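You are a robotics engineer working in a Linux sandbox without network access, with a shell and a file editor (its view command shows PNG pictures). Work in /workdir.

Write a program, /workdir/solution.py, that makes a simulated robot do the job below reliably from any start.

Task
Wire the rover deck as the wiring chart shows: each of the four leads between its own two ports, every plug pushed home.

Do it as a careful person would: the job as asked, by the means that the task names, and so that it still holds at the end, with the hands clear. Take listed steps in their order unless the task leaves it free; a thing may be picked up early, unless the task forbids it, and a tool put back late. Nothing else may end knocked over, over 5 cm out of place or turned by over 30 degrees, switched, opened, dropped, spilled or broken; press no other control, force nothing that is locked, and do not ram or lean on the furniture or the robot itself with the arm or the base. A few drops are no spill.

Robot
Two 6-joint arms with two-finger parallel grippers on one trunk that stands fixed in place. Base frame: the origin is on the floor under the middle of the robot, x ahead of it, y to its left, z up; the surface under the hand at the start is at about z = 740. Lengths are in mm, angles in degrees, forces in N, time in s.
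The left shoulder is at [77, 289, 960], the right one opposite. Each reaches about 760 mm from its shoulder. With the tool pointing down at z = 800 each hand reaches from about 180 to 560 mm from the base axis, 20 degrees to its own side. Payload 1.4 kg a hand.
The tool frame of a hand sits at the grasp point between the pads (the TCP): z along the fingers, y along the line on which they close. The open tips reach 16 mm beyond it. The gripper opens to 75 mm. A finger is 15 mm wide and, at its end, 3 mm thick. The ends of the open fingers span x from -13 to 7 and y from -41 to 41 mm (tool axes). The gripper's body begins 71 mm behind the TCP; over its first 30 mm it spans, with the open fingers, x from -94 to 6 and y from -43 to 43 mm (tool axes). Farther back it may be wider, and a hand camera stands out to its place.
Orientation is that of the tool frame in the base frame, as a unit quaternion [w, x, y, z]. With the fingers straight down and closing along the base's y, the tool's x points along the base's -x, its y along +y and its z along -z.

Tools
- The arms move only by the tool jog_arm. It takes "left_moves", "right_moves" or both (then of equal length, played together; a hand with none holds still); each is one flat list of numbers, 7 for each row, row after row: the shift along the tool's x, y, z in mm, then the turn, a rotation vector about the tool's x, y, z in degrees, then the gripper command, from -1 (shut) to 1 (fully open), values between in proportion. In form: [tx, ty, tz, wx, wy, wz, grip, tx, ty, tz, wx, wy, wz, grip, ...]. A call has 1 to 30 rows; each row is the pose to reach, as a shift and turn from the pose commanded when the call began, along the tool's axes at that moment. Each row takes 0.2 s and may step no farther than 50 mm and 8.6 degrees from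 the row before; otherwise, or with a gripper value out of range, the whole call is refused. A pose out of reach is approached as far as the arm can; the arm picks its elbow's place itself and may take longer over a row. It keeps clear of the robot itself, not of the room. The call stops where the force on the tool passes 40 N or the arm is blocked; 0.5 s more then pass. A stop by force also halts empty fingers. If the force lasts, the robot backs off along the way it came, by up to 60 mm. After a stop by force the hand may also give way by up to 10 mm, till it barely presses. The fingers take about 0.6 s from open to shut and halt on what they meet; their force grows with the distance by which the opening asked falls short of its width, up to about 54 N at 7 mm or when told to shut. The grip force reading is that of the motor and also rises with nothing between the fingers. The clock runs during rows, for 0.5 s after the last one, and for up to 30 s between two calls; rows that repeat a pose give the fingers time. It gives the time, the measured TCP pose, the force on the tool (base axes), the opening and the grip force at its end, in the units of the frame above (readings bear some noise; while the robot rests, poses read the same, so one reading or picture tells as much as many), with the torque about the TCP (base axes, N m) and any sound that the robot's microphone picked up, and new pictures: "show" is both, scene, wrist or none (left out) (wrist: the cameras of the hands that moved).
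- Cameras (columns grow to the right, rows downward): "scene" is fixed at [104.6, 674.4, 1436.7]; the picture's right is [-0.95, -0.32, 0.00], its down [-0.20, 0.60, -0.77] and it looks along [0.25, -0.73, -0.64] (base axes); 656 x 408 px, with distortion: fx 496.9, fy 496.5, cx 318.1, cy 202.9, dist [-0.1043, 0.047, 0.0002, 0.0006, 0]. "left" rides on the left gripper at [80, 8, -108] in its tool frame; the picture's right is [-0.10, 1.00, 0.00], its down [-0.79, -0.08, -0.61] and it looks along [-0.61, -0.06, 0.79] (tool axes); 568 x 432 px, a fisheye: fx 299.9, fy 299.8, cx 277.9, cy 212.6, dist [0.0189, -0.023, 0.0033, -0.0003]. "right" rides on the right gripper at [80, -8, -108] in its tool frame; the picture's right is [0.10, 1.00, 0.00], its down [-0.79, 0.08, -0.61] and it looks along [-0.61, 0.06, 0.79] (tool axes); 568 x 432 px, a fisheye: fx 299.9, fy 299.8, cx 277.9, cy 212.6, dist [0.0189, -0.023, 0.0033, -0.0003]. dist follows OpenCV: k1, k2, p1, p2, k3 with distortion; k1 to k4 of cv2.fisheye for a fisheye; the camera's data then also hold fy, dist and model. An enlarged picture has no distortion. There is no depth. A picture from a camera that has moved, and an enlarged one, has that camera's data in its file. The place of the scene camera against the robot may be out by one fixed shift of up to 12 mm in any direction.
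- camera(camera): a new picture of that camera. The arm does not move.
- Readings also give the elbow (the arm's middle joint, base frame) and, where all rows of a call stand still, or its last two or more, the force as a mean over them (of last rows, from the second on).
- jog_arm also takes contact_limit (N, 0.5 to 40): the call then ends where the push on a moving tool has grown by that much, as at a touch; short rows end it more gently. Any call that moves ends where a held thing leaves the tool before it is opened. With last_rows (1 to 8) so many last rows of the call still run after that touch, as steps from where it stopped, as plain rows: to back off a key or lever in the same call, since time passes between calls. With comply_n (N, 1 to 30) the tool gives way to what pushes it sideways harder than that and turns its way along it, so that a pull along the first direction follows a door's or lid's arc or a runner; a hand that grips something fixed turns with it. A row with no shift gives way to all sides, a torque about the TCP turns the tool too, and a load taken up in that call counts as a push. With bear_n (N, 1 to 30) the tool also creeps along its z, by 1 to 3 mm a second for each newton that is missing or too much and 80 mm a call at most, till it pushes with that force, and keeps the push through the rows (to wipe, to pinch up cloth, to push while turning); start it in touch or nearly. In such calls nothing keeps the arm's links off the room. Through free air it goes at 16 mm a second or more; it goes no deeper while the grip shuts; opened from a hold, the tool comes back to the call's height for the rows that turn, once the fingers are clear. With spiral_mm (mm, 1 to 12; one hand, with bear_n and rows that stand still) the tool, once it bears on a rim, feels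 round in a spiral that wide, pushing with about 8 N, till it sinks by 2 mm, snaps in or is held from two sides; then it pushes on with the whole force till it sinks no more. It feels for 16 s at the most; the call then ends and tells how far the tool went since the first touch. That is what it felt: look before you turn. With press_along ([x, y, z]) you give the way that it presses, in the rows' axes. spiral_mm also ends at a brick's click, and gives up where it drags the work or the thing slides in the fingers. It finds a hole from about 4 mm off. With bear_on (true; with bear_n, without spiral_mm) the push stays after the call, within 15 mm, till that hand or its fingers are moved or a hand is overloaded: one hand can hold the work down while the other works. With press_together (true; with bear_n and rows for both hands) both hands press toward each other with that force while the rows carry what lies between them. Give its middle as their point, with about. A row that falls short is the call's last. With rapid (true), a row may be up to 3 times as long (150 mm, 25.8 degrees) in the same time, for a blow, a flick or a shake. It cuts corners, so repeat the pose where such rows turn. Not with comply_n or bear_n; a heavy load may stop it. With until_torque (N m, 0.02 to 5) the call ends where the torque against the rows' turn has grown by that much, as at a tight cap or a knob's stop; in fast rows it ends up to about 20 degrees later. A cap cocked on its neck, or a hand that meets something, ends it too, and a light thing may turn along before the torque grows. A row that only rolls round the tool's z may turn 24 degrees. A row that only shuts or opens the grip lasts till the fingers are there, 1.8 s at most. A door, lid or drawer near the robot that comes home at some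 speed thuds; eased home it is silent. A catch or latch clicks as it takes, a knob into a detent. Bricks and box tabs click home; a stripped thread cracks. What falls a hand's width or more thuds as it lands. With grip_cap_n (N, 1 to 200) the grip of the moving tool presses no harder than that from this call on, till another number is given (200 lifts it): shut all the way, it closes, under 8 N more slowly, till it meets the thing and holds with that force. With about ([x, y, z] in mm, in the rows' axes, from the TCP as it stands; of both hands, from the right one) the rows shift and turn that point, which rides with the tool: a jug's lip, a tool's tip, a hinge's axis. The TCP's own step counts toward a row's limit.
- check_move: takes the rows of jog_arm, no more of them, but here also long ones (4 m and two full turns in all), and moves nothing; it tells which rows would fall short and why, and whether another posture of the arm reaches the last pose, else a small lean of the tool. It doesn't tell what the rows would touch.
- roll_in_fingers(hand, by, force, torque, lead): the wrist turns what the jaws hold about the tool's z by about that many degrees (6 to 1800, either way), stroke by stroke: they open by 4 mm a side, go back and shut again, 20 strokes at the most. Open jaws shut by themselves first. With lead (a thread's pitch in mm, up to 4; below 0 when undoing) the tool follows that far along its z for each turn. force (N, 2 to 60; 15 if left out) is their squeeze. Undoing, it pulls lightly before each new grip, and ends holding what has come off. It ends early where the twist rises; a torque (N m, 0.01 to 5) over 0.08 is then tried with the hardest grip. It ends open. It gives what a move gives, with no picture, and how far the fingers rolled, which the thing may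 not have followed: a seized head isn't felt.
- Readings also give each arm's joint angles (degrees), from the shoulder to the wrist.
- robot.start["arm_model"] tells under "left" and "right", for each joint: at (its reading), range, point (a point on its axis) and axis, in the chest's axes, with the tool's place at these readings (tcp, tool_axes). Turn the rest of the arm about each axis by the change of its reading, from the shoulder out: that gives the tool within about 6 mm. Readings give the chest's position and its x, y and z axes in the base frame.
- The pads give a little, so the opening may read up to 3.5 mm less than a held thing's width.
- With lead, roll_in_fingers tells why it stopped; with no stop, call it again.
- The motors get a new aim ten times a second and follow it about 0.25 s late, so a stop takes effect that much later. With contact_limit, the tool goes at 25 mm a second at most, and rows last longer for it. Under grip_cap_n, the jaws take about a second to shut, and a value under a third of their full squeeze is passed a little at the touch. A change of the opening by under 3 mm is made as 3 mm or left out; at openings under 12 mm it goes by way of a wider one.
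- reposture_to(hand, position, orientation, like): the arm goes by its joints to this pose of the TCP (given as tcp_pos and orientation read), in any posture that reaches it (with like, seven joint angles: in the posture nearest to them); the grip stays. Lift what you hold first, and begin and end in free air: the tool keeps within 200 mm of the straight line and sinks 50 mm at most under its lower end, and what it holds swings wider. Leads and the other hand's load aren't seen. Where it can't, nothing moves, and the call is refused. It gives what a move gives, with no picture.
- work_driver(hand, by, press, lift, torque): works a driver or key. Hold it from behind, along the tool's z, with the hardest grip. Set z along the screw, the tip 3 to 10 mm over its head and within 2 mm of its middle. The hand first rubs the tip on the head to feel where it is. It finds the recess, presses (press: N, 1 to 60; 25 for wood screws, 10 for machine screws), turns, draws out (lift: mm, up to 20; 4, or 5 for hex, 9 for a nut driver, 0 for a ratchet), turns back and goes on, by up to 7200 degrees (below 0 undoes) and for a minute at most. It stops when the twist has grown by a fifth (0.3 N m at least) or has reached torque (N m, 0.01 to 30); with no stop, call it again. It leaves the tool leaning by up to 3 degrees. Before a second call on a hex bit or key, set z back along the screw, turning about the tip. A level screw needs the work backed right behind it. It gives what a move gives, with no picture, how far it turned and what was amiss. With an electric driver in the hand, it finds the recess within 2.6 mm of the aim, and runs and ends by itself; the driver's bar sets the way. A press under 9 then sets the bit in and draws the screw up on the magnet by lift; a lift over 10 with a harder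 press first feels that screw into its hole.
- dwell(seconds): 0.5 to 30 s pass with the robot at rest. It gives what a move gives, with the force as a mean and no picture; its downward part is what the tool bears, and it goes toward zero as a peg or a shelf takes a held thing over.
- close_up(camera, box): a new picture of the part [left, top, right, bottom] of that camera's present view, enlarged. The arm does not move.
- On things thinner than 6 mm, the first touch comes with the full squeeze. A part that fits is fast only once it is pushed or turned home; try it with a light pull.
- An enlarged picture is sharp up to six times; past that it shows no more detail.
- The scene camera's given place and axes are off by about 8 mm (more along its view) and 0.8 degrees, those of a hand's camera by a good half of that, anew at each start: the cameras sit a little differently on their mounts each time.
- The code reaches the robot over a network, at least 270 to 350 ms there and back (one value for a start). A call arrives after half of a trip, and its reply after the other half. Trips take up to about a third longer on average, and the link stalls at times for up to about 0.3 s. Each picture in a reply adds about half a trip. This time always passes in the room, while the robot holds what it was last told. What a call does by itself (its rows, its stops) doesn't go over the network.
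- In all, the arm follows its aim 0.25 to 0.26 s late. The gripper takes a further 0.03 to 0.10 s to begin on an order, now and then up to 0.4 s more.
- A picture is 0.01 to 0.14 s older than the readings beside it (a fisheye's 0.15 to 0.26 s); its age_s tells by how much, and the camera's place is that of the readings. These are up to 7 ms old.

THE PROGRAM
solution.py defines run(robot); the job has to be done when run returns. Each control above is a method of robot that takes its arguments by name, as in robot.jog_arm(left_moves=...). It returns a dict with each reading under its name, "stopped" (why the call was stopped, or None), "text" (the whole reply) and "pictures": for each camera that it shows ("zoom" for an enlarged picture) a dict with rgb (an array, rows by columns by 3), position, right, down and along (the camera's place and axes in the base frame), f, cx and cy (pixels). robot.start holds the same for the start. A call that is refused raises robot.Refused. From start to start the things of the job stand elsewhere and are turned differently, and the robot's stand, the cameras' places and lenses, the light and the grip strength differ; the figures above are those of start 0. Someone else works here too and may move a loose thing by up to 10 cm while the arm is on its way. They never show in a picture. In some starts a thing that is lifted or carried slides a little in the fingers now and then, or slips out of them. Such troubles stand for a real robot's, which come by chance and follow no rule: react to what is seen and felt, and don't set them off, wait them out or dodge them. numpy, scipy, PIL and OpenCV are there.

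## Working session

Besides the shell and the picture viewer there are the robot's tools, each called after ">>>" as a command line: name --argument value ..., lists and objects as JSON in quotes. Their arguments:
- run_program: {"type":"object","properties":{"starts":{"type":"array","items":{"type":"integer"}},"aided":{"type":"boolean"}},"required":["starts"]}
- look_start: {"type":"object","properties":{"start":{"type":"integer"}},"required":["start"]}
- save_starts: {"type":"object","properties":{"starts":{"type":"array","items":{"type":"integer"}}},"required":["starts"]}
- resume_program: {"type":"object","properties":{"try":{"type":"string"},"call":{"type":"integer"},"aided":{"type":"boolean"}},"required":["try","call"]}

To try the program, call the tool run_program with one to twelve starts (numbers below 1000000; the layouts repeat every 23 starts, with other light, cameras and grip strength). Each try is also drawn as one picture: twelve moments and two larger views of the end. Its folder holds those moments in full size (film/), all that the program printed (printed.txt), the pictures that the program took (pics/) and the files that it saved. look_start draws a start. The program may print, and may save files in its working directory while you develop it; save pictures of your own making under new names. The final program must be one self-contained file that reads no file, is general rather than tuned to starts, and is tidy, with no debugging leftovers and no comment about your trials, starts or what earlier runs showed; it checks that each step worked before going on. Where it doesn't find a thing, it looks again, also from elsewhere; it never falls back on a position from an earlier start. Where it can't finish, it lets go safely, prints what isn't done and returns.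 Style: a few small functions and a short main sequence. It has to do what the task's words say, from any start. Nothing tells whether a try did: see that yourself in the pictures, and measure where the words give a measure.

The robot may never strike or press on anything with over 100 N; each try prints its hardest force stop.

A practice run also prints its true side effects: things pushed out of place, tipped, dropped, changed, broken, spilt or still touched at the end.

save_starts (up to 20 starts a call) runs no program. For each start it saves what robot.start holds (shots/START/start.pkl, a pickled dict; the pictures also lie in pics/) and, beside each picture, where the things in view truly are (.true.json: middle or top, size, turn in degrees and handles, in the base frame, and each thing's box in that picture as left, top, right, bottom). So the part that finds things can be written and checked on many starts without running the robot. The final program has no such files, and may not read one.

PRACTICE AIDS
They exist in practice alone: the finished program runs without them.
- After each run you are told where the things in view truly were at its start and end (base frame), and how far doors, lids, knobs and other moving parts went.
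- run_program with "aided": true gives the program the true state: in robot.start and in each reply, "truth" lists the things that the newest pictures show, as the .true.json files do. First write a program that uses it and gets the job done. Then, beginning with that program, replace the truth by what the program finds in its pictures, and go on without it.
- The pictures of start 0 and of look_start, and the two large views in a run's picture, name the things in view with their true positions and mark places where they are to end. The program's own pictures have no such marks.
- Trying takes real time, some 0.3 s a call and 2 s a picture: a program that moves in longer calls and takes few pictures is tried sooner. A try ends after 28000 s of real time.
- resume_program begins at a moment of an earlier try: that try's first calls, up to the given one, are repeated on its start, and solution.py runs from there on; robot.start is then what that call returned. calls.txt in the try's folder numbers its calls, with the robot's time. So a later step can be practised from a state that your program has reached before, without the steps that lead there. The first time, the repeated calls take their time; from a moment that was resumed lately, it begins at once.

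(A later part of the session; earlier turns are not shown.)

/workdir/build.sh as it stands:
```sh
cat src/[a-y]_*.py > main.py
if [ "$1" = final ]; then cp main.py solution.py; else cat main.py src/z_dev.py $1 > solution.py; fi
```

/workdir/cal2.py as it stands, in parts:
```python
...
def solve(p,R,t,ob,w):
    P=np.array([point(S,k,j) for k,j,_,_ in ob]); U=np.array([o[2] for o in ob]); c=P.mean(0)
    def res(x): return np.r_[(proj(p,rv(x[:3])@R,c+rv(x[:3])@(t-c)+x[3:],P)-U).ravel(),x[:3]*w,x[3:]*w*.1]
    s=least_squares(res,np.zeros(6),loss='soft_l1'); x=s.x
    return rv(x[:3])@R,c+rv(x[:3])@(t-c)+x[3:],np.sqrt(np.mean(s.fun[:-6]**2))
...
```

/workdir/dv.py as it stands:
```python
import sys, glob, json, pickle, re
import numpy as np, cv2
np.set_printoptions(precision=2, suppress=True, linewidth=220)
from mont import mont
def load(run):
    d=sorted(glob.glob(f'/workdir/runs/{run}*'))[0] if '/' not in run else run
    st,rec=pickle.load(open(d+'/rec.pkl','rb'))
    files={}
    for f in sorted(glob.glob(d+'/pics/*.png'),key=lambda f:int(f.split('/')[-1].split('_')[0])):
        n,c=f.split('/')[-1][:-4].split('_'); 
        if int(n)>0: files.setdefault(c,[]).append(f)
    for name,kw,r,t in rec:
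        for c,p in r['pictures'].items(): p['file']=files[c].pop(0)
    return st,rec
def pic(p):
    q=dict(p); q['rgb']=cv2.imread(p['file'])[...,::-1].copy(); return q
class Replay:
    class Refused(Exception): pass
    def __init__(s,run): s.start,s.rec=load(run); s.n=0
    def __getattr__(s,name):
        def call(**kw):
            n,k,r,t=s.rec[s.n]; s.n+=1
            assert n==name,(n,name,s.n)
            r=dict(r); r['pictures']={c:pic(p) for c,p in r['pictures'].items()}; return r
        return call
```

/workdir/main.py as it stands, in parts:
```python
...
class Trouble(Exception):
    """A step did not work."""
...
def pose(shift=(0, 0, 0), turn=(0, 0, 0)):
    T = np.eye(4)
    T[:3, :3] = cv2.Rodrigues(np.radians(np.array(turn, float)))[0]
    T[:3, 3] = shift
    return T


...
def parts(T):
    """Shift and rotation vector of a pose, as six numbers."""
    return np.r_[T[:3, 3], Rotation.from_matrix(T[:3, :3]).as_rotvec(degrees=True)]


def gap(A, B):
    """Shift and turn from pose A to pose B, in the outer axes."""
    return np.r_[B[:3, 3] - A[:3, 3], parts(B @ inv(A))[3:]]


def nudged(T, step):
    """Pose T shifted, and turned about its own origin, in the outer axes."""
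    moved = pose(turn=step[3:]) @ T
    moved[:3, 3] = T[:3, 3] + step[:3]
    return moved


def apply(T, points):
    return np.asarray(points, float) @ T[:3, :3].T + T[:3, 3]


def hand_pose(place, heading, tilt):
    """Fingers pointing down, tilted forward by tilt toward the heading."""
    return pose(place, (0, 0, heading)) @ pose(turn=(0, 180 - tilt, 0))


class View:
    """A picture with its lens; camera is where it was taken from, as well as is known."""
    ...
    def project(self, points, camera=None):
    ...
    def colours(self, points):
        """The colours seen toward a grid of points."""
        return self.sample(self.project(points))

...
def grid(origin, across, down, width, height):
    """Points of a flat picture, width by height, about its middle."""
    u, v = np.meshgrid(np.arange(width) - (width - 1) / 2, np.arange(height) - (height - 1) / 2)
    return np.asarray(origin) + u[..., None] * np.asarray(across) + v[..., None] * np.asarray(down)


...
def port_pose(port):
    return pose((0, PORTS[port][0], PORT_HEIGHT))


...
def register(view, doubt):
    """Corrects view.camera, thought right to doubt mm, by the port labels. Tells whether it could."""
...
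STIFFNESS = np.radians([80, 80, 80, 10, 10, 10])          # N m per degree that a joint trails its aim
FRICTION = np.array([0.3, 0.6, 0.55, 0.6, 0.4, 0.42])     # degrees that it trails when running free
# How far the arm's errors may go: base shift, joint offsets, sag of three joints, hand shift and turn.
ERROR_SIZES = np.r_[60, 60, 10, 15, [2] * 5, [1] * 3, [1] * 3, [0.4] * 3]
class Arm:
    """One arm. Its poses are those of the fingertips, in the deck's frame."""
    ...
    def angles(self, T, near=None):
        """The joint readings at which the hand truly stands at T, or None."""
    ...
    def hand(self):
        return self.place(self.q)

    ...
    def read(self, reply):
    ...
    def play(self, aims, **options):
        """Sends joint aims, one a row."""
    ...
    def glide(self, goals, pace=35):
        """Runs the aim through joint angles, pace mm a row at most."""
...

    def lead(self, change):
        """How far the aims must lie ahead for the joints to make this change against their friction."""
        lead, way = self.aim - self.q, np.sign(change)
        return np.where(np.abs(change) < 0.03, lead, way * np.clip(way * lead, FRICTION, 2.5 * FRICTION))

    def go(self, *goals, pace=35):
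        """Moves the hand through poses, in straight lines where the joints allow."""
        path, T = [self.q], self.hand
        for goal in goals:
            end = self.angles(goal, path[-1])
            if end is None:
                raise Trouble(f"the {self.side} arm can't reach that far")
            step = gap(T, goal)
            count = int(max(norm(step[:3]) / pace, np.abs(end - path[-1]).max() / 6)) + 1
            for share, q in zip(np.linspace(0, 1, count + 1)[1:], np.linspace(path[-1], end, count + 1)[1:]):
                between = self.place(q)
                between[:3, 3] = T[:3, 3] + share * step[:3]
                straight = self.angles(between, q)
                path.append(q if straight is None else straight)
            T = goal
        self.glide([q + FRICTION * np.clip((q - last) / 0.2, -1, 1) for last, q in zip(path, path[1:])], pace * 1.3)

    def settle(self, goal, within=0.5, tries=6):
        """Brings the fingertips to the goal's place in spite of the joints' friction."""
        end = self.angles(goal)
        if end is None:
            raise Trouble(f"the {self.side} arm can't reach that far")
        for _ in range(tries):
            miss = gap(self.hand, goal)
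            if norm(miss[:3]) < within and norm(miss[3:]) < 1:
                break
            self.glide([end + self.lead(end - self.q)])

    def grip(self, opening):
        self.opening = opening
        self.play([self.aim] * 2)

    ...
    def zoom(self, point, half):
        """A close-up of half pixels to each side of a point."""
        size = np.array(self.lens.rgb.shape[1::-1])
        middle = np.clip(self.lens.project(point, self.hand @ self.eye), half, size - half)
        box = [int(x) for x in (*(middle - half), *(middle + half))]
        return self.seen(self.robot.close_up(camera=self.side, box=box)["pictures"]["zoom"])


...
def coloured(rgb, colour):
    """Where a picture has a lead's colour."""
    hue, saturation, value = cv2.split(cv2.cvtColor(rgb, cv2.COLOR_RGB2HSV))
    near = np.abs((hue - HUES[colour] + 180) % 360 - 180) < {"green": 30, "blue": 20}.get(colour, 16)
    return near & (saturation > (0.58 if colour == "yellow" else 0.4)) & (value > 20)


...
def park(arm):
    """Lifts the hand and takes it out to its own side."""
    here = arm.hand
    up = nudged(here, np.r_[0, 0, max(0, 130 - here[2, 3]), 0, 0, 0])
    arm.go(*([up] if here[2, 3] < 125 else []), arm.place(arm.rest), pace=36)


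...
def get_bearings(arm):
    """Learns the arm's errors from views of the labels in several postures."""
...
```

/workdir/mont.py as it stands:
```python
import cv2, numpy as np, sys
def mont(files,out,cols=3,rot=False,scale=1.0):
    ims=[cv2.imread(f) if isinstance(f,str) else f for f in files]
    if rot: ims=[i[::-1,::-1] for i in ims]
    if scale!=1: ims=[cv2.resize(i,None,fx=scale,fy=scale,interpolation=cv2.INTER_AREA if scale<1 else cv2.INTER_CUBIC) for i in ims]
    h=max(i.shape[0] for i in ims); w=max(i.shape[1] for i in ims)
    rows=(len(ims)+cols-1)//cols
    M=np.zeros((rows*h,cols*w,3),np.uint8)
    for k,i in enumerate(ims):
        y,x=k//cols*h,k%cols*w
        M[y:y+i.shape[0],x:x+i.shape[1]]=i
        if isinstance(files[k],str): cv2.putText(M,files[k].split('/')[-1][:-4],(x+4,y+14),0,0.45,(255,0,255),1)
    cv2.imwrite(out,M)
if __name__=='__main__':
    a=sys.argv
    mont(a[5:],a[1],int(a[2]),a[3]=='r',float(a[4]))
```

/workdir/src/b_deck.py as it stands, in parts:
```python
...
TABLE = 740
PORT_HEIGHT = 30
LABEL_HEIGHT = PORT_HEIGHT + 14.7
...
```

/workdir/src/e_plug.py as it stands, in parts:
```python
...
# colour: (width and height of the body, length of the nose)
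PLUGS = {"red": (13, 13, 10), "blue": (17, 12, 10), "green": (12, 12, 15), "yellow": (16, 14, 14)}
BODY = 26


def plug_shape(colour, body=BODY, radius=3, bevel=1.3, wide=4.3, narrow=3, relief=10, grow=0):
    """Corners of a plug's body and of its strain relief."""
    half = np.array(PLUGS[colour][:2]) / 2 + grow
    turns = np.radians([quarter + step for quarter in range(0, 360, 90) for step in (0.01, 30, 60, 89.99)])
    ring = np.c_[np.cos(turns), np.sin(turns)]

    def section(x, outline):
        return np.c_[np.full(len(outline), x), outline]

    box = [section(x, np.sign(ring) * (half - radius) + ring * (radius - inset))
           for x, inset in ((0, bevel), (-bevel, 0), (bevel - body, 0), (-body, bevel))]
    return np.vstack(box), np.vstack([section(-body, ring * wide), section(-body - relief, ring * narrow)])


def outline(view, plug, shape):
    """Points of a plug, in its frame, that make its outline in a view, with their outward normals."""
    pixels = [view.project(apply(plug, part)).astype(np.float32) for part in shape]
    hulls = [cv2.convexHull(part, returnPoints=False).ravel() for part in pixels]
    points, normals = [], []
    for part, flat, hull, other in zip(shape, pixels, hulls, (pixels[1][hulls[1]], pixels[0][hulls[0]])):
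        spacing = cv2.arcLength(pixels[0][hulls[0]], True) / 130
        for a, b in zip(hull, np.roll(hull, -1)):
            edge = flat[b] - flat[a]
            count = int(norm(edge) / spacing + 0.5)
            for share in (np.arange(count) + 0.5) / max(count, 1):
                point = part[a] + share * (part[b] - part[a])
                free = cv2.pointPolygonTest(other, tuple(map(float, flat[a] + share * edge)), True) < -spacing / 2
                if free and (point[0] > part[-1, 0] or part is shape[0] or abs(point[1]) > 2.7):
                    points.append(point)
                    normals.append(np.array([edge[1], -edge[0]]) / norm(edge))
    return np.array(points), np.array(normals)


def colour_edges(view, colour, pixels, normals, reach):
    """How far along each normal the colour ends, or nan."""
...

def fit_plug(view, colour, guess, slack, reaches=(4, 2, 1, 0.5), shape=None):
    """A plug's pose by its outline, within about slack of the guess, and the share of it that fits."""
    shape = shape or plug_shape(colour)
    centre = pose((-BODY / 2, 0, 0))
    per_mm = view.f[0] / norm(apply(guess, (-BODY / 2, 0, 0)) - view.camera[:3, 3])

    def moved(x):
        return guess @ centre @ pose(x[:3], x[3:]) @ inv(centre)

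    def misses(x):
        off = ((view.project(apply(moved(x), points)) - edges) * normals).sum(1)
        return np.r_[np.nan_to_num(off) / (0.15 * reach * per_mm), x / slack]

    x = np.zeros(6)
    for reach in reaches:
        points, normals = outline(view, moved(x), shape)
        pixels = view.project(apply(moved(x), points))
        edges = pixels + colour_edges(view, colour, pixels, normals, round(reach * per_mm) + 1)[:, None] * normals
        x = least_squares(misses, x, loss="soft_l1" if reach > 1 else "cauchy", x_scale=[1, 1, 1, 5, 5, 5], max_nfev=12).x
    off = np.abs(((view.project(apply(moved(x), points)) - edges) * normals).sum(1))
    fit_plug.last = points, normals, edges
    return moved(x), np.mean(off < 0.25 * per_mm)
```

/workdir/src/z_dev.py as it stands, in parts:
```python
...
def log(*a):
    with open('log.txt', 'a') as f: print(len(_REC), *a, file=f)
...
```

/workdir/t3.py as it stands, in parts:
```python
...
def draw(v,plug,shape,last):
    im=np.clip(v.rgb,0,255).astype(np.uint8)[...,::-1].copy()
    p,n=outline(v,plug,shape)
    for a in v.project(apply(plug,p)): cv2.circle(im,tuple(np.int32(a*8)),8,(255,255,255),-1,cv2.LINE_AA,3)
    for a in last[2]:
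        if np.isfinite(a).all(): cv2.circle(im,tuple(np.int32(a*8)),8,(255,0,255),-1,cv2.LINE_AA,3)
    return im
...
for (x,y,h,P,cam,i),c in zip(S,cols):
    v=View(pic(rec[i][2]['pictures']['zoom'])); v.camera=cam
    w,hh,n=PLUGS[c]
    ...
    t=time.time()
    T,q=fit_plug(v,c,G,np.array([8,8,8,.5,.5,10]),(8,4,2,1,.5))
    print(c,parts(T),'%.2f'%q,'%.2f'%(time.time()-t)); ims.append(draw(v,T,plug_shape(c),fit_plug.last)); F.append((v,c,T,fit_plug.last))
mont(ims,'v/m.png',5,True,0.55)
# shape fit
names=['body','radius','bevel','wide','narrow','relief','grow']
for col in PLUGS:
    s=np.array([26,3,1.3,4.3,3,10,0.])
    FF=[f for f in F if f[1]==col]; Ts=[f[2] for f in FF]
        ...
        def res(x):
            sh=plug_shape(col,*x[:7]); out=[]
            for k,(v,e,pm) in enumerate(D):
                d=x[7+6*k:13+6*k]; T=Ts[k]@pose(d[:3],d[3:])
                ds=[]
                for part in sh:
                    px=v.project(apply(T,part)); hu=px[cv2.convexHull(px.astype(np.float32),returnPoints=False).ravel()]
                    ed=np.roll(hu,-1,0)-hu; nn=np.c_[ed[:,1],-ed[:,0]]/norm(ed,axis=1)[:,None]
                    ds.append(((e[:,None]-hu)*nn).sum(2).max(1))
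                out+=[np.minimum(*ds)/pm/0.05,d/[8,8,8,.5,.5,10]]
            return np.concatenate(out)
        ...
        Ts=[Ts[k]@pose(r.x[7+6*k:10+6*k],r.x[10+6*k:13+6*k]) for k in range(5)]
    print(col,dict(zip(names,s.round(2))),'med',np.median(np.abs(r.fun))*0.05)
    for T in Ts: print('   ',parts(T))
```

View /workdir/v/m.png

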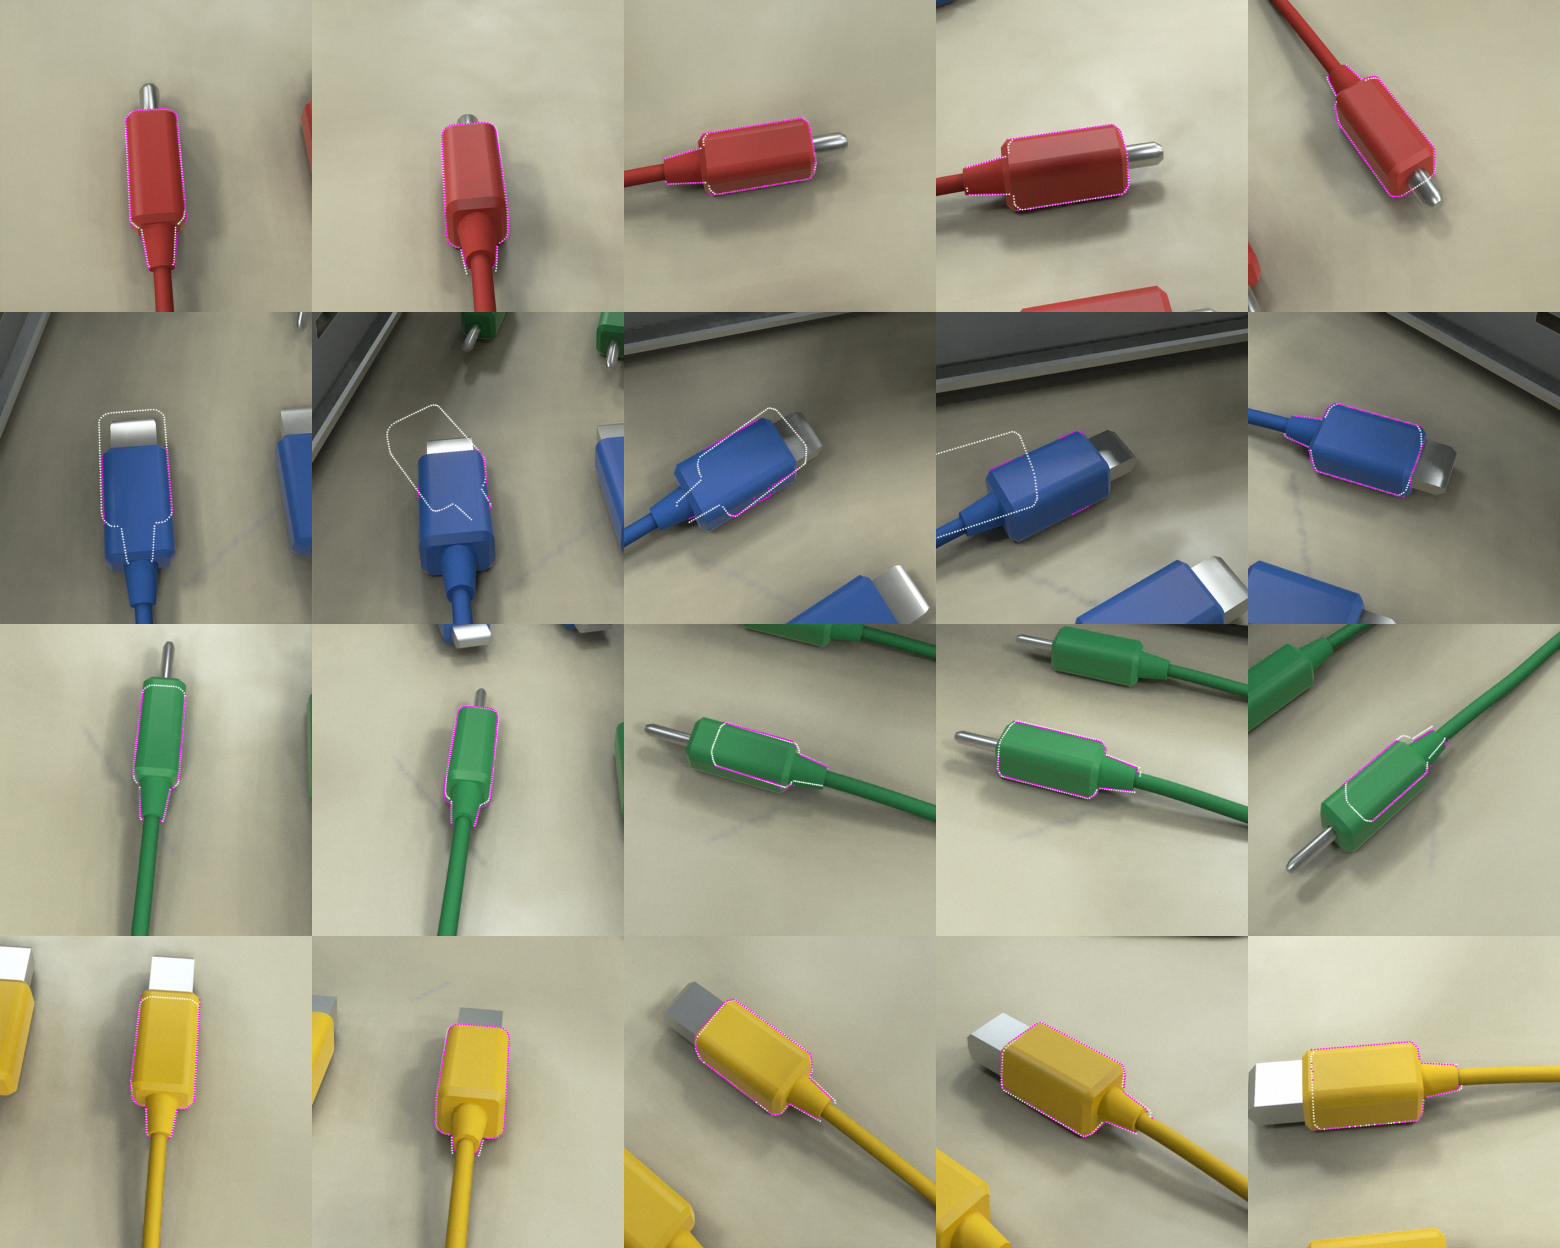

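```bash
cd /workdir; python3 - <<'E'
s=open('src/e_plug.py').read()
s=s.replace('''{"red": (13, 13, 10), "blue": (17, 12, 10), "green": (12, 12, 15), "yellow": (16, 14, 14)}
BODY = 26''','''{"red": (13, 13, 9), "blue": (17, 12, 9), "green": (12, 12, 14), "yellow": (16, 14, 13)}
BODY = 28''').replace("radius=3, bevel=1.3, wide=4.3, narrow=3, relief=10","radius=2.9, bevel=1.5, wide=4.2, narrow=3, relief=9")
s=s.rstrip()+'''


def match_plug(view, colour, guesses, reach):
    """(score, pose) of the guesses, each shifted across the line of sight to where the colour fits it best."""
    middle = apply(guesses[0], (-BODY / 2, 0, 0))
    eye = view.camera[:3, 3]
    along = (middle - eye) / norm(middle - eye)
    across = np.cross(view.camera[:3, 1], along)
    axes = np.array([across, np.cross(along, across)]) / norm(across)
    size = 2 * (int(reach) + 30) + 1
    mask = coloured(view.colours(grid(middle, *(axes / 2), 2 * size, 2 * size)), colour).astype(np.float32)
    found = []
    for guess in guesses:
        shadow = np.zeros((122, 122), np.uint8)
        for part in plug_shape(colour):
            rays = apply(guess, part) - eye
            flat = (rays * norm(middle - eye) / (rays @ along)[:, None]) @ axes.T
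            cv2.fillConvexPoly(shadow, cv2.convexHull(np.int32(flat * 2 + 61)), 1)
        border = cv2.dilate(shadow, np.ones((13, 13))) - shadow
        template = np.float32(shadow / shadow.sum() - border / border.sum())
        _, score, _, spot = cv2.minMaxLoc(cv2.matchTemplate(mask, template, cv2.TM_CCORR))
        found.append((score, nudged(guess, np.r_[(np.array(spot) / 2 - int(reach)) @ axes, 0, 0, 0])))
    return sorted(found, key=lambda f: -f[0])


'''
open('src/e_plug.py','w').write(s)
s=open('t3.py').read()
s=s.replace("    T,q=fit_plug(v,c,G,np.array([8,8,8,.5,.5,10]),(8,4,2,1,.5))","""    G=pose((P[0],P[1],hh/2-4))
    M=match_plug(v,c,[G@pose(turn=(0,0,a))@pose((14,0,0)) for a in range(0,360,15)],15); print([(round(m[0],2),round(parts(m[1])[5])) for m in M[:4]],end=' ')
    T,q=fit_plug(v,c,M[0][1],np.array([8,8,8,.5,.5,10]),(3,2,1,.5))""").replace("36+n","37+n").replace("[26,3,1.3,4.3,3,10,0.]","[28,2.9,1.5,4.2,3,9,0.]").replace("dict(zip(names,s.round(2)))","s").replace("**","**")
s=s.replace("out+=[np.minimum(*ds)/pm/0.05,d/[8,8,8,.5,.5,10]]","out+=[np.minimum(*ds)/pm/0.05,d/[8,8,8,.5,.5,10],(x[:1]-28)*100]")
open('t3.py','w').write(s)
E
sh build.sh e2.py; python3 t3.py
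```

```text
[(0.79, -90), (0.73, 90), (0.69, -105), (0.68, 75)] red [-186.56   26.04   -0.91   -0.81   -1.34  -95.48] 1.00 0.06
[(0.81, -90), (0.78, 90), (0.69, 75), (0.66, -105)] red [-186.96   26.96   -0.15   -0.75   -1.04  -94.92] 1.00 0.06
[(0.83, -90), (0.73, 90), (0.72, -105), (0.67, 75)] red [-186.03   27.73   -0.64    0.86   -0.99  -95.48] 1.00 0.07
[(0.86, -90), (0.8, -105), (0.76, 90), (0.72, 75)] red [-186.16   28.35    0.69    0.16   -0.14  -94.91] 0.97 0.06
[(0.78, -90), (0.7, 90), (0.7, -105), (0.66, 75)] red [-186.21   30.49   -0.46   -0.31   -0.    -95.2 ] 0.93 0.06
[(0.86, -75), (0.78, 105), (0.68, -60), (0.68, 120)] blue [-37.83  74.37  -2.51  -1.09  -1.42 -71.75] 0.92 0.06
[(0.85, -75), (0.81, 105), (0.69, -60), (0.69, 120)] blue [-39.37  74.22  -3.02  -0.78  -1.6  -71.38] 0.99 0.06
[(0.82, -75), (0.72, 105), (0.72, -60), (0.69, 120)] blue [-38.53  75.64  -3.28   0.59  -0.18 -71.82] 0.77 0.07
[(0.87, -75), (0.79, 105), (0.77, -60), (0.73, 120)] blue [-39.35  75.97  -1.62   0.09  -0.2  -71.54] 0.97 0.06
[(0.82, -75), (0.71, 105), (0.7, -60), (0.67, 120)] blue [-37.75  78.74  -5.05   1.81   1.95 -70.16] 0.85 0.07
[(0.82, 90), (0.72, -90), (0.59, -105), (0.57, 75)] green [-78.36  19.51   0.06   2.21  -1.86  88.27] 0.95 0.06
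[(0.79, 90), (0.73, -90), (0.6, -105), (0.56, 75)] green [-77.78  20.62  -2.53   2.32  -1.82  87.76] 1.00 0.06
[(0.77, 90), (0.65, 75), (0.65, -90), (0.62, -105)] green [-75.32  17.23   1.25 -17.84 -18.1   84.58] 0.59 0.07
[(0.84, 90), (0.72, -90), (0.71, 75), (0.69, -105)] green [-76.48  16.84  -0.39  -0.97   0.5   87.02] 0.94 0.06
[(0.75, 90), (0.65, 75), (0.63, -90), (0.61, -105)] green [-70.42   9.22 -12.53 -16.36 -16.45  86.84] 0.67 0.07
[(0.8, 60), (0.74, -120), (0.7, -105), (0.69, 75)] yellow [-162.58 -121.49   -0.92    0.18   -1.     64.43] 1.00 0.06
[(0.78, 60), (0.77, -120), (0.72, -105), (0.68, 75)] yellow [-162.58 -122.23   -1.4     0.13   -0.65   63.96] 1.00 0.06
[(0.82, 60), (0.74, -120), (0.72, 75), (0.71, -105)] yellow [-161.84 -122.8    -0.12   -0.13   -0.11   64.4 ] 0.96 0.06
[(0.8, 60), (0.75, -120), (0.72, 75), (0.7, -105)] yellow [-163.05 -123.28   -0.02   -0.58    0.65   63.25] 0.93 0.06
[(0.85, 60), (0.74, 75), (0.74, -120), (0.71, -105)] yellow [-162.   -124.37   -0.63   -4.14   -2.7    63.82] 0.96 0.06
red [28.    2.76  1.52  4.21  3.01  8.97 -0.05] med 0.011185137220754647
    [-186.53   26.25   -0.5    -0.12   -0.79  -95.49]
    [-186.89   27.58    0.32   -0.45   -0.77  -94.92]
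    [-186.1    27.74   -0.46    0.56   -0.89  -95.53]
    [-186.25   28.36    0.78    0.81   -0.97  -94.98]
    [-186.41   30.22    0.05   -0.44   -0.12  -95.25]
blue [28.    2.81  1.53  4.19  2.99  8.99 -0.1 ] med 0.010660632449640002
    [-38.03  74.98  -1.12   0.27  -0.14 -71.7 ]
    [-39.8   75.47  -1.75  -0.36  -1.08 -71.37]
    [-38.92  75.64  -2.21  -1.45   0.18 -72.11]
    [-39.92  76.04  -1.03   1.85  -0.88 -71.15]
    [-38.87  77.79  -2.68   1.41  -0.34 -71.3 ]
green [28.    2.75  1.49  4.2   2.99  9.04 -0.07] med 0.016507713786860053
    [-78.38  19.06   0.77   1.26  -0.49  88.41]
    [-77.83  19.82  -1.91   2.22  -1.06  87.89]
    [-76.76  17.24   1.06   0.02  -0.45  88.34]
    [-76.79  16.74  -0.07  -1.79   0.01  86.85]
    [-70.42   9.18 -12.54 -15.14 -15.59  87.05]
yellow [28.    2.85  1.53  4.19  2.99  8.97 -0.05] med 0.012694446886337689
    [-162.72 -121.84   -0.23   -0.24   -0.4    64.45]
    [-162.91 -122.98   -0.79   -0.01   -0.58   63.98]
    [-162.07 -122.86    0.44    0.42    0.01   64.46]
    [-163.71 -123.47    0.54   -1.17    0.64   62.99]
    [-162.25 -124.24   -0.19   -2.5    -2.08   64.01]
```

```bash
cd /workdir; python3 - <<'E'
s=open('src/e_plug.py').read()
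a=s.index("def fit_plug"); b=s.index("def match_plug")
s=s[:a]+'''def fit_plug(view, colour, guess, slack):
    """A plug's pose by its outline, within about slack of the guess, and the share of the outline that fits."""
    per_mm = view.f[0] / norm(apply(guess, MIDDLE) - view.camera[:3, 3])

    def moved(x):
        return guess @ pose(MIDDLE) @ pose(x[:3], x[3:]) @ pose(-MIDDLE)

    def misses(x):
        return ((view.project(apply(moved(x), points)) - edges) * normals).sum(1) / per_mm

    x = np.zeros(6)
    for reach in (3, 2, 1.2, 0.8, 0.5, 0.4):
        points, normals = outline(view, moved(x), plug_shape(colour))
        pixels = view.project(apply(moved(x), points))
        edges = pixels + colour_edges(view, colour, pixels, normals, round(reach * per_mm) + 1)[:, None] * normals
        effect = np.nan_to_num([misses(x + step) - misses(x) for step in np.eye(6) / 20]) * 20
        for _ in range(4):
            off = np.nan_to_num(misses(x))
            weighted = effect / ((0.3 * reach) ** 2 + off ** 2) / 4
            x -= np.linalg.solve(weighted @ effect.T + np.diag(slack ** -2.0), weighted @ off + x / slack ** 2)
    fit_plug.last = points, normals, edges
    return moved(x), np.mean(np.abs(misses(x)) < 0.25)


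'''+s[b:]
a=s.index("def plug_shape"); b=s.index("def outline")
s=s[:a].rstrip()+'''
MIDDLE = np.array([-BODY / 2, 0, 0])


@lru_cache(None)
def plug_shape(colour):
    """Corners of a plug's body and of its strain relief."""
    core = np.array(PLUGS[colour][:2]) / 2 - 2.8
    turns = np.radians([quarter + step for quarter in range(0, 360, 90) for step in (0.01, 30, 60, 89.99)])
    ring = np.c_[np.cos(turns), np.sin(turns)]

    def section(x, radius, core=0):
        return np.c_[np.full(len(ring), x), np.sign(ring) * core + ring * radius]

    body = [section(x, radius, core) for x, radius in ((0, 1.25), (-1.5, 2.75), (1.5 - BODY, 2.75), (-BODY, 1.25))]
    return np.vstack(body), np.vstack([section(-BODY, 4.2), section(-BODY - 9, 3)])


'''+s[b:]
s=s.replace("apply(guesses[0], (-BODY / 2, 0, 0))","apply(guesses[0], MIDDLE)")
open('src/e_plug.py','w').write(s)
s=open('src/b_deck.py').read().replace("PORT_HEIGHT = 30","PORT_HEIGHT = 36"); open('src/b_deck.py','w').write(s)
s=open('t3.py').read()
s=s[:s.index('# shape fit')].replace("v.camera=cam","v.camera=pose((0,0,6))@cam").replace("hh/2-4","hh/2").replace(",(3,2,1,.5))",")").replace("[8,8,8,.5,.5,10]","[4,4,2,1,1,10]")
s=s.replace("    p,n=outline","    im[~coloured(v.rgb,c)]//=2\n    p,n=outline")
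open('t3.py','w').write(s)
E
sh build.sh e2.py; python3 t3.py
```

```text
[(0.79, -90), (0.73, 90), (0.69, -105), (0.67, 75)] red [-186.54   26.29    5.45    0.12   -0.23  -95.52] 1.00 0.06
[(0.81, -90), (0.78, 90), (0.69, 75), (0.67, -105)] red [-186.89   27.66    6.32   -0.28   -0.44  -94.94] 1.00 0.05
[(0.82, -90), (0.74, -105), (0.73, 90), (0.68, 75)] red [-186.     27.72    5.28    0.38   -0.45  -95.48] 1.00 0.05
[(0.86, -90), (0.8, -105), (0.76, 90), (0.73, 75)] red [-186.19   28.35    6.72    0.11   -0.09  -94.92] 0.97 0.06
[(0.78, -90), (0.71, 90), (0.7, -105), (0.66, 75)] red [-186.48   30.13    6.25   -0.42   -0.29  -95.29] 0.92 0.05
[(0.88, -75), (0.79, 105), (0.68, 120), (0.68, -60)] blue [-37.94  74.68   4.01  -0.11  -0.17 -71.73] 0.91 0.05
[(0.85, -75), (0.82, 105), (0.69, 120), (0.69, -60)] blue [-39.57  74.78   3.47  -0.39  -0.93 -71.39] 0.99 0.05
[(0.83, -75), (0.73, 105), (0.72, -60), (0.68, 120)] blue [-38.6   75.62   2.93   0.03  -0.19 -71.93] 0.78 0.05
[(0.88, -75), (0.79, 105), (0.76, -60), (0.73, 120)] blue [-39.49  75.97   4.53   0.01  -0.16 -71.53] 0.96 0.05
[(0.83, -75), (0.72, 105), (0.72, -60), (0.68, 120)] blue [-38.44  78.26   2.38   0.32   0.27 -71.34] 0.86 0.05
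[(0.83, 90), (0.72, -90), (0.6, -105), (0.58, 75)] green [-78.38  18.87   6.92   0.62   0.63  88.46] 0.95 0.06
[(0.79, 90), (0.75, -90), (0.59, -105), (0.55, 75)] green [-77.83  17.65   5.59   0.93   1.11  88.08] 1.00 0.05
[(0.79, 90), (0.66, -90), (0.65, 75), (0.63, -105)] green [-76.72  17.25   6.85  -0.11  -0.13  88.28] 0.67 0.05
[(0.85, 90), (0.74, -90), (0.71, 75), (0.69, -105)] green [-76.67  16.81   5.82  -0.46   0.3   87.43] 0.95 0.05
[(0.76, 90), (0.66, 75), (0.64, -90), (0.61, -105)] green [-76.25  14.04   4.32  -0.06   0.22  87.69] 0.55 0.05
[(0.81, 60), (0.75, -120), (0.7, 75), (0.7, -105)] yellow [-162.72 -121.81    5.64   -0.26   -0.01   64.48] 1.00 0.05
[(0.78, 60), (0.78, -120), (0.73, -105), (0.68, 75)] yellow [-163.06 -123.29    5.34   -0.23    0.07   63.98] 1.00 0.05
[(0.83, 60), (0.75, -120), (0.72, 75), (0.71, -105)] yellow [-161.98 -122.85    6.21   -0.11   -0.02   64.38] 0.97 0.06
[(0.81, 60), (0.76, -120), (0.73, 75), (0.7, -105)] yellow [-163.3  -123.31    6.21   -0.38    0.59   63.37] 0.93 0.05
[(0.86, 60), (0.75, 75), (0.75, -120), (0.71, -105)] yellow [-161.85 -124.45    5.17   -0.34   -0.21   63.75] 0.97 0.05
```

View /workdir/v/m.png

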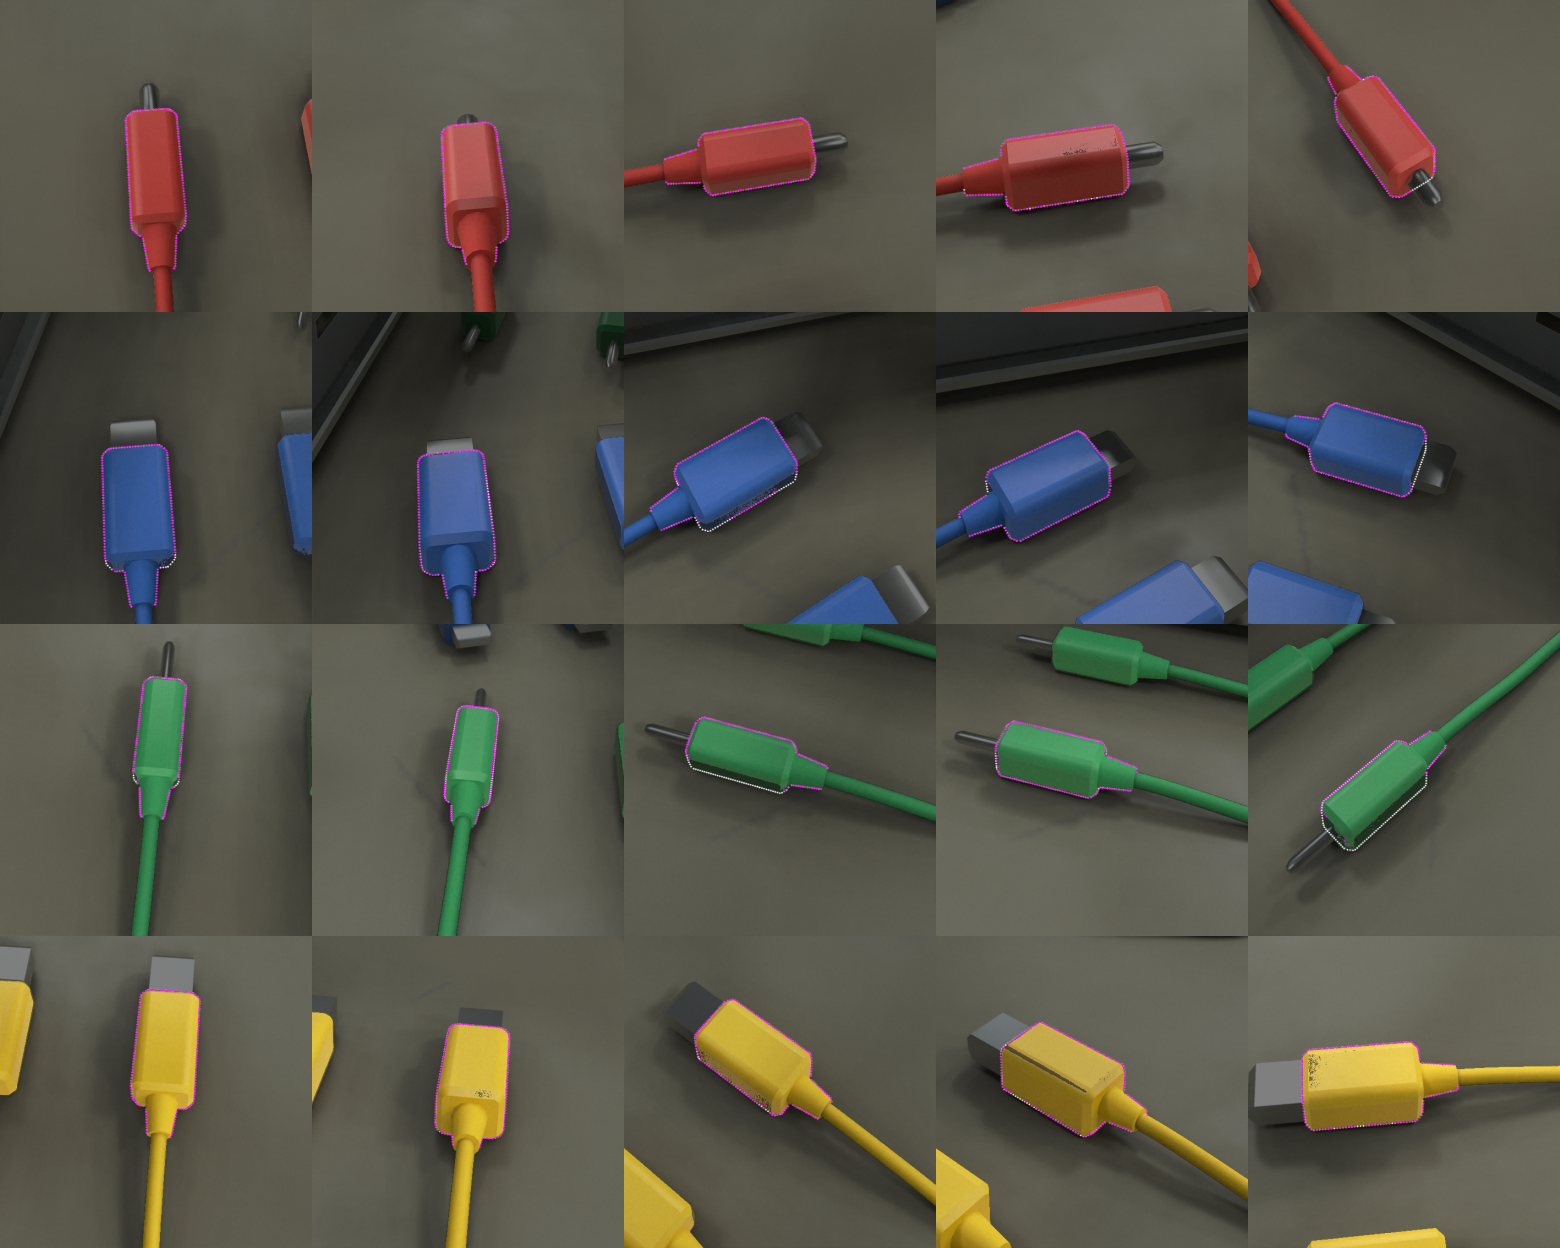

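```bash
cd /workdir; python3 - <<'E'
s=open('src/c_arm.py').read()
a=s.index("    def lead("); b=s.index("    def go(")
s=s[:a]+s[b:]
a=s.index("    def settle("); b=s.index("    def grip(")
s=s[:a]+'''    def approach(self, start, near, end, pace=8):
        """Moves through three close poses so that each joint ends on a known side of its friction."""
        start, near, end = (self.reach(T) for T in (start, near, end))
        way = np.where(end > start, 1, -1)
        start = near - way * np.maximum(way * (near - start), RUN_UP)
        self.glide([start - way * FRICTION, start - way * FRICTION, near + way * FRICTION, end + way * FRICTION], pace)

    def reach(self, T, near=None):
        q = self.angles(T, near)
        if q is None:
            raise Trouble(f"the {self.side} arm can't reach that far")
        return q

'''+s[b:]
s=s.replace('''            end = self.angles(goal, path[-1])
            if end is None:
                raise Trouble(f"the {self.side} arm can't reach that far")
''','''            end = self.reach(goal, path[-1])
''')
s=s.replace("FRICTION = np.array([0.3, 0.6, 0.55, 0.6, 0.4, 0.42])     # degrees that it trails when running free\n","FRICTION = np.array([0.25, 0.6, 0.5, 0.45, 0.35, 0.4])     # degrees that it trails when running free\nRUN_UP = np.array([0.7, 0.6, 0.6, 0.9, 0.8, 0.8])\n")
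open('src/c_arm.py','w').write(s)
s=open('src/z_dev.py').read()
s+='''
import base64 as _b64, copy as _copy
def checkpoint(name, arms, extra=None):
    out = []
    for A in arms:
        d = dict(A.__dict__); d.pop('robot'); l = dict(d.pop('lens').__dict__); l['rgb'] = l['rgb'].shape; d['_lens'] = l; out.append(d)
    _pk.dump((out, extra), open(f'cp_{name}.pkl', 'wb')); log('CHECKPOINT', name)
def restore(robot):
    ds, extra = _pk.loads(_b64.b64decode(_STATE)); arms = []
    for d in ds:
        A = Arm.__new__(Arm); l = d.pop('_lens'); A.__dict__.update(d); A.robot = robot
        A.lens = View.__new__(View); l['rgb'] = np.zeros(l['rgb'], np.float32); A.lens.__dict__.update(l); arms.append(A)
    return arms, extra
'''
open('src/z_dev.py','w').write(s)
E
cat > build.sh <<'E'
cat src/[a-y]_*.py > main.py
if [ "$1" = final ]; then cp main.py solution.py; else cat main.py src/z_dev.py $1 > solution.py; fi
if [ -n "$2" ]; then echo "_STATE = '$(base64 -w0 $2)'" >> solution.py; fi
E
cat > e3.py <<'E'
def up(T,z): return nudged(T,np.array([0,0,z,0,0,0.]))
def flat(T):
    return pose(T[:3,3],(0,0,np.degrees(np.arctan2(T[1,0],T[0,0]))))
def pick(A,c,plug,tilt=33):
    w,h,n=PLUGS[c]; G=hand_pose((-21,0,1.5-h/2),0,tilt)
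    A.opening=w+22
    A.go(up(A.hand,20),up(plug@G,60),up(plug@G,35))
    v=A.zoom(apply(plug,MIDDLE),70)
    s,T=match_plug(v,c,[plug@pose(MIDDLE,(0,0,a))@pose(-MIDDLE) for a in (0,-15,15)],20)[0]
    plug,q=fit_plug(v,c,T,np.array([4,4,2,1,1,10])); log('hover',s,q,parts(plug)); plug=flat(plug)
    A.approach(up(plug@G,35),up(plug@G,18),up(plug@G,10))
    v=A.zoom(apply(plug,MIDDLE),55)
    plug,q=fit_plug(v,c,plug,np.array([2,2,2,1,1,3])); log('low',q,parts(plug),gap(A.hand,up(flat(plug)@G,10))); plug=flat(plug)
    A.approach(up(plug@G,20),up(plug@G,8),plug@G)
    v=A.zoom(apply(plug,MIDDLE),55)
    plug,q=fit_plug(v,c,plug,np.array([2,2,2,1,1,3])); log('down',q,parts(plug),gap(A.hand,flat(plug)@G),A.force)
    A.grip(0); log('width',A.width,A.force)
    held=inv(A.hand)@plug; held[1,3]=0
    A.go(up(A.hand,45))
    v=A.zoom(apply(A.hand@held,MIDDLE),55)
    plug,q=fit_plug(v,c,A.hand@held,np.array([2,1,2,2,4,2])); held=inv(A.hand)@plug; log('held',q,parts(inv(G)@inv(held)),parts(inv(held)),A.width)
    return held
@harness
def run(robot):
    L,R=Arm(robot,'left'),Arm(robot,'right')
    park(R); get_bearings(L); log(L.errors)
    checkpoint('a',[L,R])
    held=pick(L,'red',pose((-186,28,6.5),(0,0,-95)))
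    P=port_pose('COMPUTER: 12 V IN')
    at=lambda d,z=0: P@pose((-9-d,0,z))@inv(held)
    L.go(up(L.hand,25),at(50,25),at(25))
    L.play([L.aim],show='both')
    v=L.zoom(P[:3,3],130); c0=v.camera; log(register(v,6),gap(c0,v.camera))
    checkpoint('b',[L,R],held)
    for k in range(8):
        off=np.array([0,(k//4)*0.7,(k//4)*0.7,0,0,0])
        L.approach(*[nudged(at(d),off) for d in (25,16,8)]); log('rep',gap(L.hand,at(8)),'lead',L.aim-L.q)
        if k%2:
            v=L.zoom(P[:3,3],130 if k%4==1 else 70); c0=v.camera; log(register(v,6),gap(c0,v.camera))
    L.play([L.aim],show='both')
E
sh build.sh e3.py
```

```text
(no output)
```

>>> run_program --starts '[0]'

```text
start 0: the program ran to its end; ended at 90 s after 44 calls; force stops 0; side effects: rv red lead b is still touched; picture: runs/008_start0/film.png
truly, at the start (base frame, mm): red deck lead middle [283.0, 155.0, 743.0]; red plug middle [250.0, 48.0, 746.0], turned 175.0 degrees; red plug middle [296.0, 44.0, 746.0], turned 175.0 degrees; blue deck lead middle [380.0, 186.0, 743.0]; blue plug middle [393.0, 76.0, 746.0], turned -161.0 degrees; blue plug middle [436.0, 90.0, 746.0], turned -161.0 degrees; green deck lead middle [422.0, -109.0, 743.0]; green plug middle [403.0, 4.0, 746.0], turned -2.0 degrees; green plug middle [449.0, 2.0, 746.0], turned -2.0 degrees; yellow deck lead middle [237.0, -233.0, 742.0]; yellow plug middle [270.0, -115.0, 747.0], turned -26.0 degrees; yellow plug middle [311.0, -135.0, 747.0], turned -26.0 degrees
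truly, at the end (base frame, mm): red deck lead middle [322.0, 152.0, 751.0]; red plug middle [250.0, 47.0, 746.0], turned 170.0 degrees; red plug middle [449.0, 101.0, 776.0], turned -90.0 degrees; blue deck lead middle [380.0, 186.0, 743.0]; blue plug middle [393.0, 76.0, 746.0], turned -161.0 degrees; blue plug middle [436.0, 90.0, 746.0], turned -161.0 degrees; green deck lead middle [422.0, -109.0, 743.0]; green plug middle [403.0, 4.0, 746.0], turned -2.0 degrees; green plug middle [449.0, 2.0, 746.0], turned -2.0 degrees; yellow deck lead middle [237.0, -233.0, 742.0]; yellow plug middle [270.0, -115.0, 747.0], turned -26.0 degrees; yellow plug middle [311.0, -135.0, 747.0], turned -26.0 degrees; wiring chart middle [739.0, -59.0, 873.0], turned -91.0 degrees; gps receiver middle [410.0, 520.0, 748.0], turned -90.0 degrees
truly, parts that move: teal mailer right inner wall turns from 90 (shut) to 0 (open) degrees: 0 at the start, 0 to 0 on the way, 0 at the end; teal mailer right wall top turns from 90 (shut) to 0 (open) degrees: 0 at the start, 0 to 0 on the way, 0 at the end; teal mailer right front ear turns from 90 (shut) to 0 (open) degrees: -0 at the start, -0 to -0 on the way, -0 at the end
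```

```bash
cd /workdir; cat runs/008_start0/log.txt; ls runs/008_start0/pics | grep png | tail -16 | tr '\n' ' '; python3 mont.py v/m.png 3 r 0.9 $(ls runs/008_start0/pics/*zoom.png | tail -9)
```

```text
18 [ 19.32 -30.59   1.36  -1.71  -0.34   0.38   0.35  -0.14   1.92  -0.07  -0.64  -0.42   0.9    0.24  -0.6   -0.11  -0.22  -0.11]
18 CHECKPOINT a
20 hover 0.8972020745277405 1.0 [-188.23   27.32    6.35   -0.08   -0.31  -95.13]
22 low 0.8898305084745762 [-188.96   26.84    6.89   -0.02   -0.38  -95.22] [-0.43 -1.59  0.95 -0.11 -0.33  0.04]
24 down 0.7916666666666666 [-187.37   27.88    7.09   -0.14   -0.44  -94.8 ] [ 3.44 -0.03 -0.08 -0.41 -0.14  0.42] [-1.1  0.2  4.7]
25 width 12.1 [ 0.1 -0.9  2.8]
27 held 0.7583333333333333 [-0.84  0.46  0.69  0.04  0.4  -0.7 ] [-19.92   0.46  -5.12  -0.88 147.39  -0.31] 12.1
31 True [ 0.67 -1.48 -0.39 -0.08 -0.11 -0.07]
31 CHECKPOINT b
32 rep [ 1.41  0.32 -0.14 -0.18  0.01  0.03] lead [-0.48  0.73 -0.67  0.37 -0.59 -0.5 ]
33 rep [ 0.87 -0.41 -0.33 -0.01 -0.13 -0.16] lead [-0.26  0.73 -0.56  0.2  -0.38 -0.59]
34 True [ 0.63 -1.66  0.37 -0.11  0.    0.05]
35 rep [ 1.17 -0.12  0.06 -0.07 -0.13  0.06] lead [-0.32  0.69 -0.62  0.32 -0.35 -0.41]
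36 rep [ 0.45 -0.9  -0.52 -0.01 -0.02 -0.16] lead [-0.19  0.79 -0.65  0.36 -0.39 -0.49]
37 False [ 0.  0.  0. -0.  0.  0.]
38 rep [ 1.17 -1.15  0.25 -0.18 -0.13  0.02] lead [-0.32  0.55 -0.64  0.42 -0.45 -0.4 ]
39 rep [ 0.7  -1.29 -0.82 -0.29  0.12 -0.  ] lead [-0.38  0.72 -0.7   0.49 -0.69 -0.37]
40 True [ 0.82 -1.81  0.33 -0.1   0.01  0.03]
41 rep [ 0.26 -0.99  0.76 -0.26  0.23 -0.11] lead [-0.41  0.44 -0.74  0.89 -0.78 -0.48]
42 rep [ 1.47 -1.3  -0.04  0.02 -0.13 -0.27] lead [-0.28  0.69 -0.78  0.45 -0.42 -0.72]
43 False [ 0.  0.  0.  0. -0. -0.]
44 real time 114.7874026298523 cpu 2.457735136 {'close_up': (16, 23), 'camera': (1, 1), 'jog_arm': (27, 89)}
017_zoom.png 020_zoom.png 023_zoom.png 028_zoom.png 030_zoom.png 033_zoom.png 036_zoom.png 040_left.png 040_scene.png 041_zoom.png 045_zoom.png 049_zoom.png 053_zoom.png 057_zoom.png 058_left.png 058_scene.png 
```

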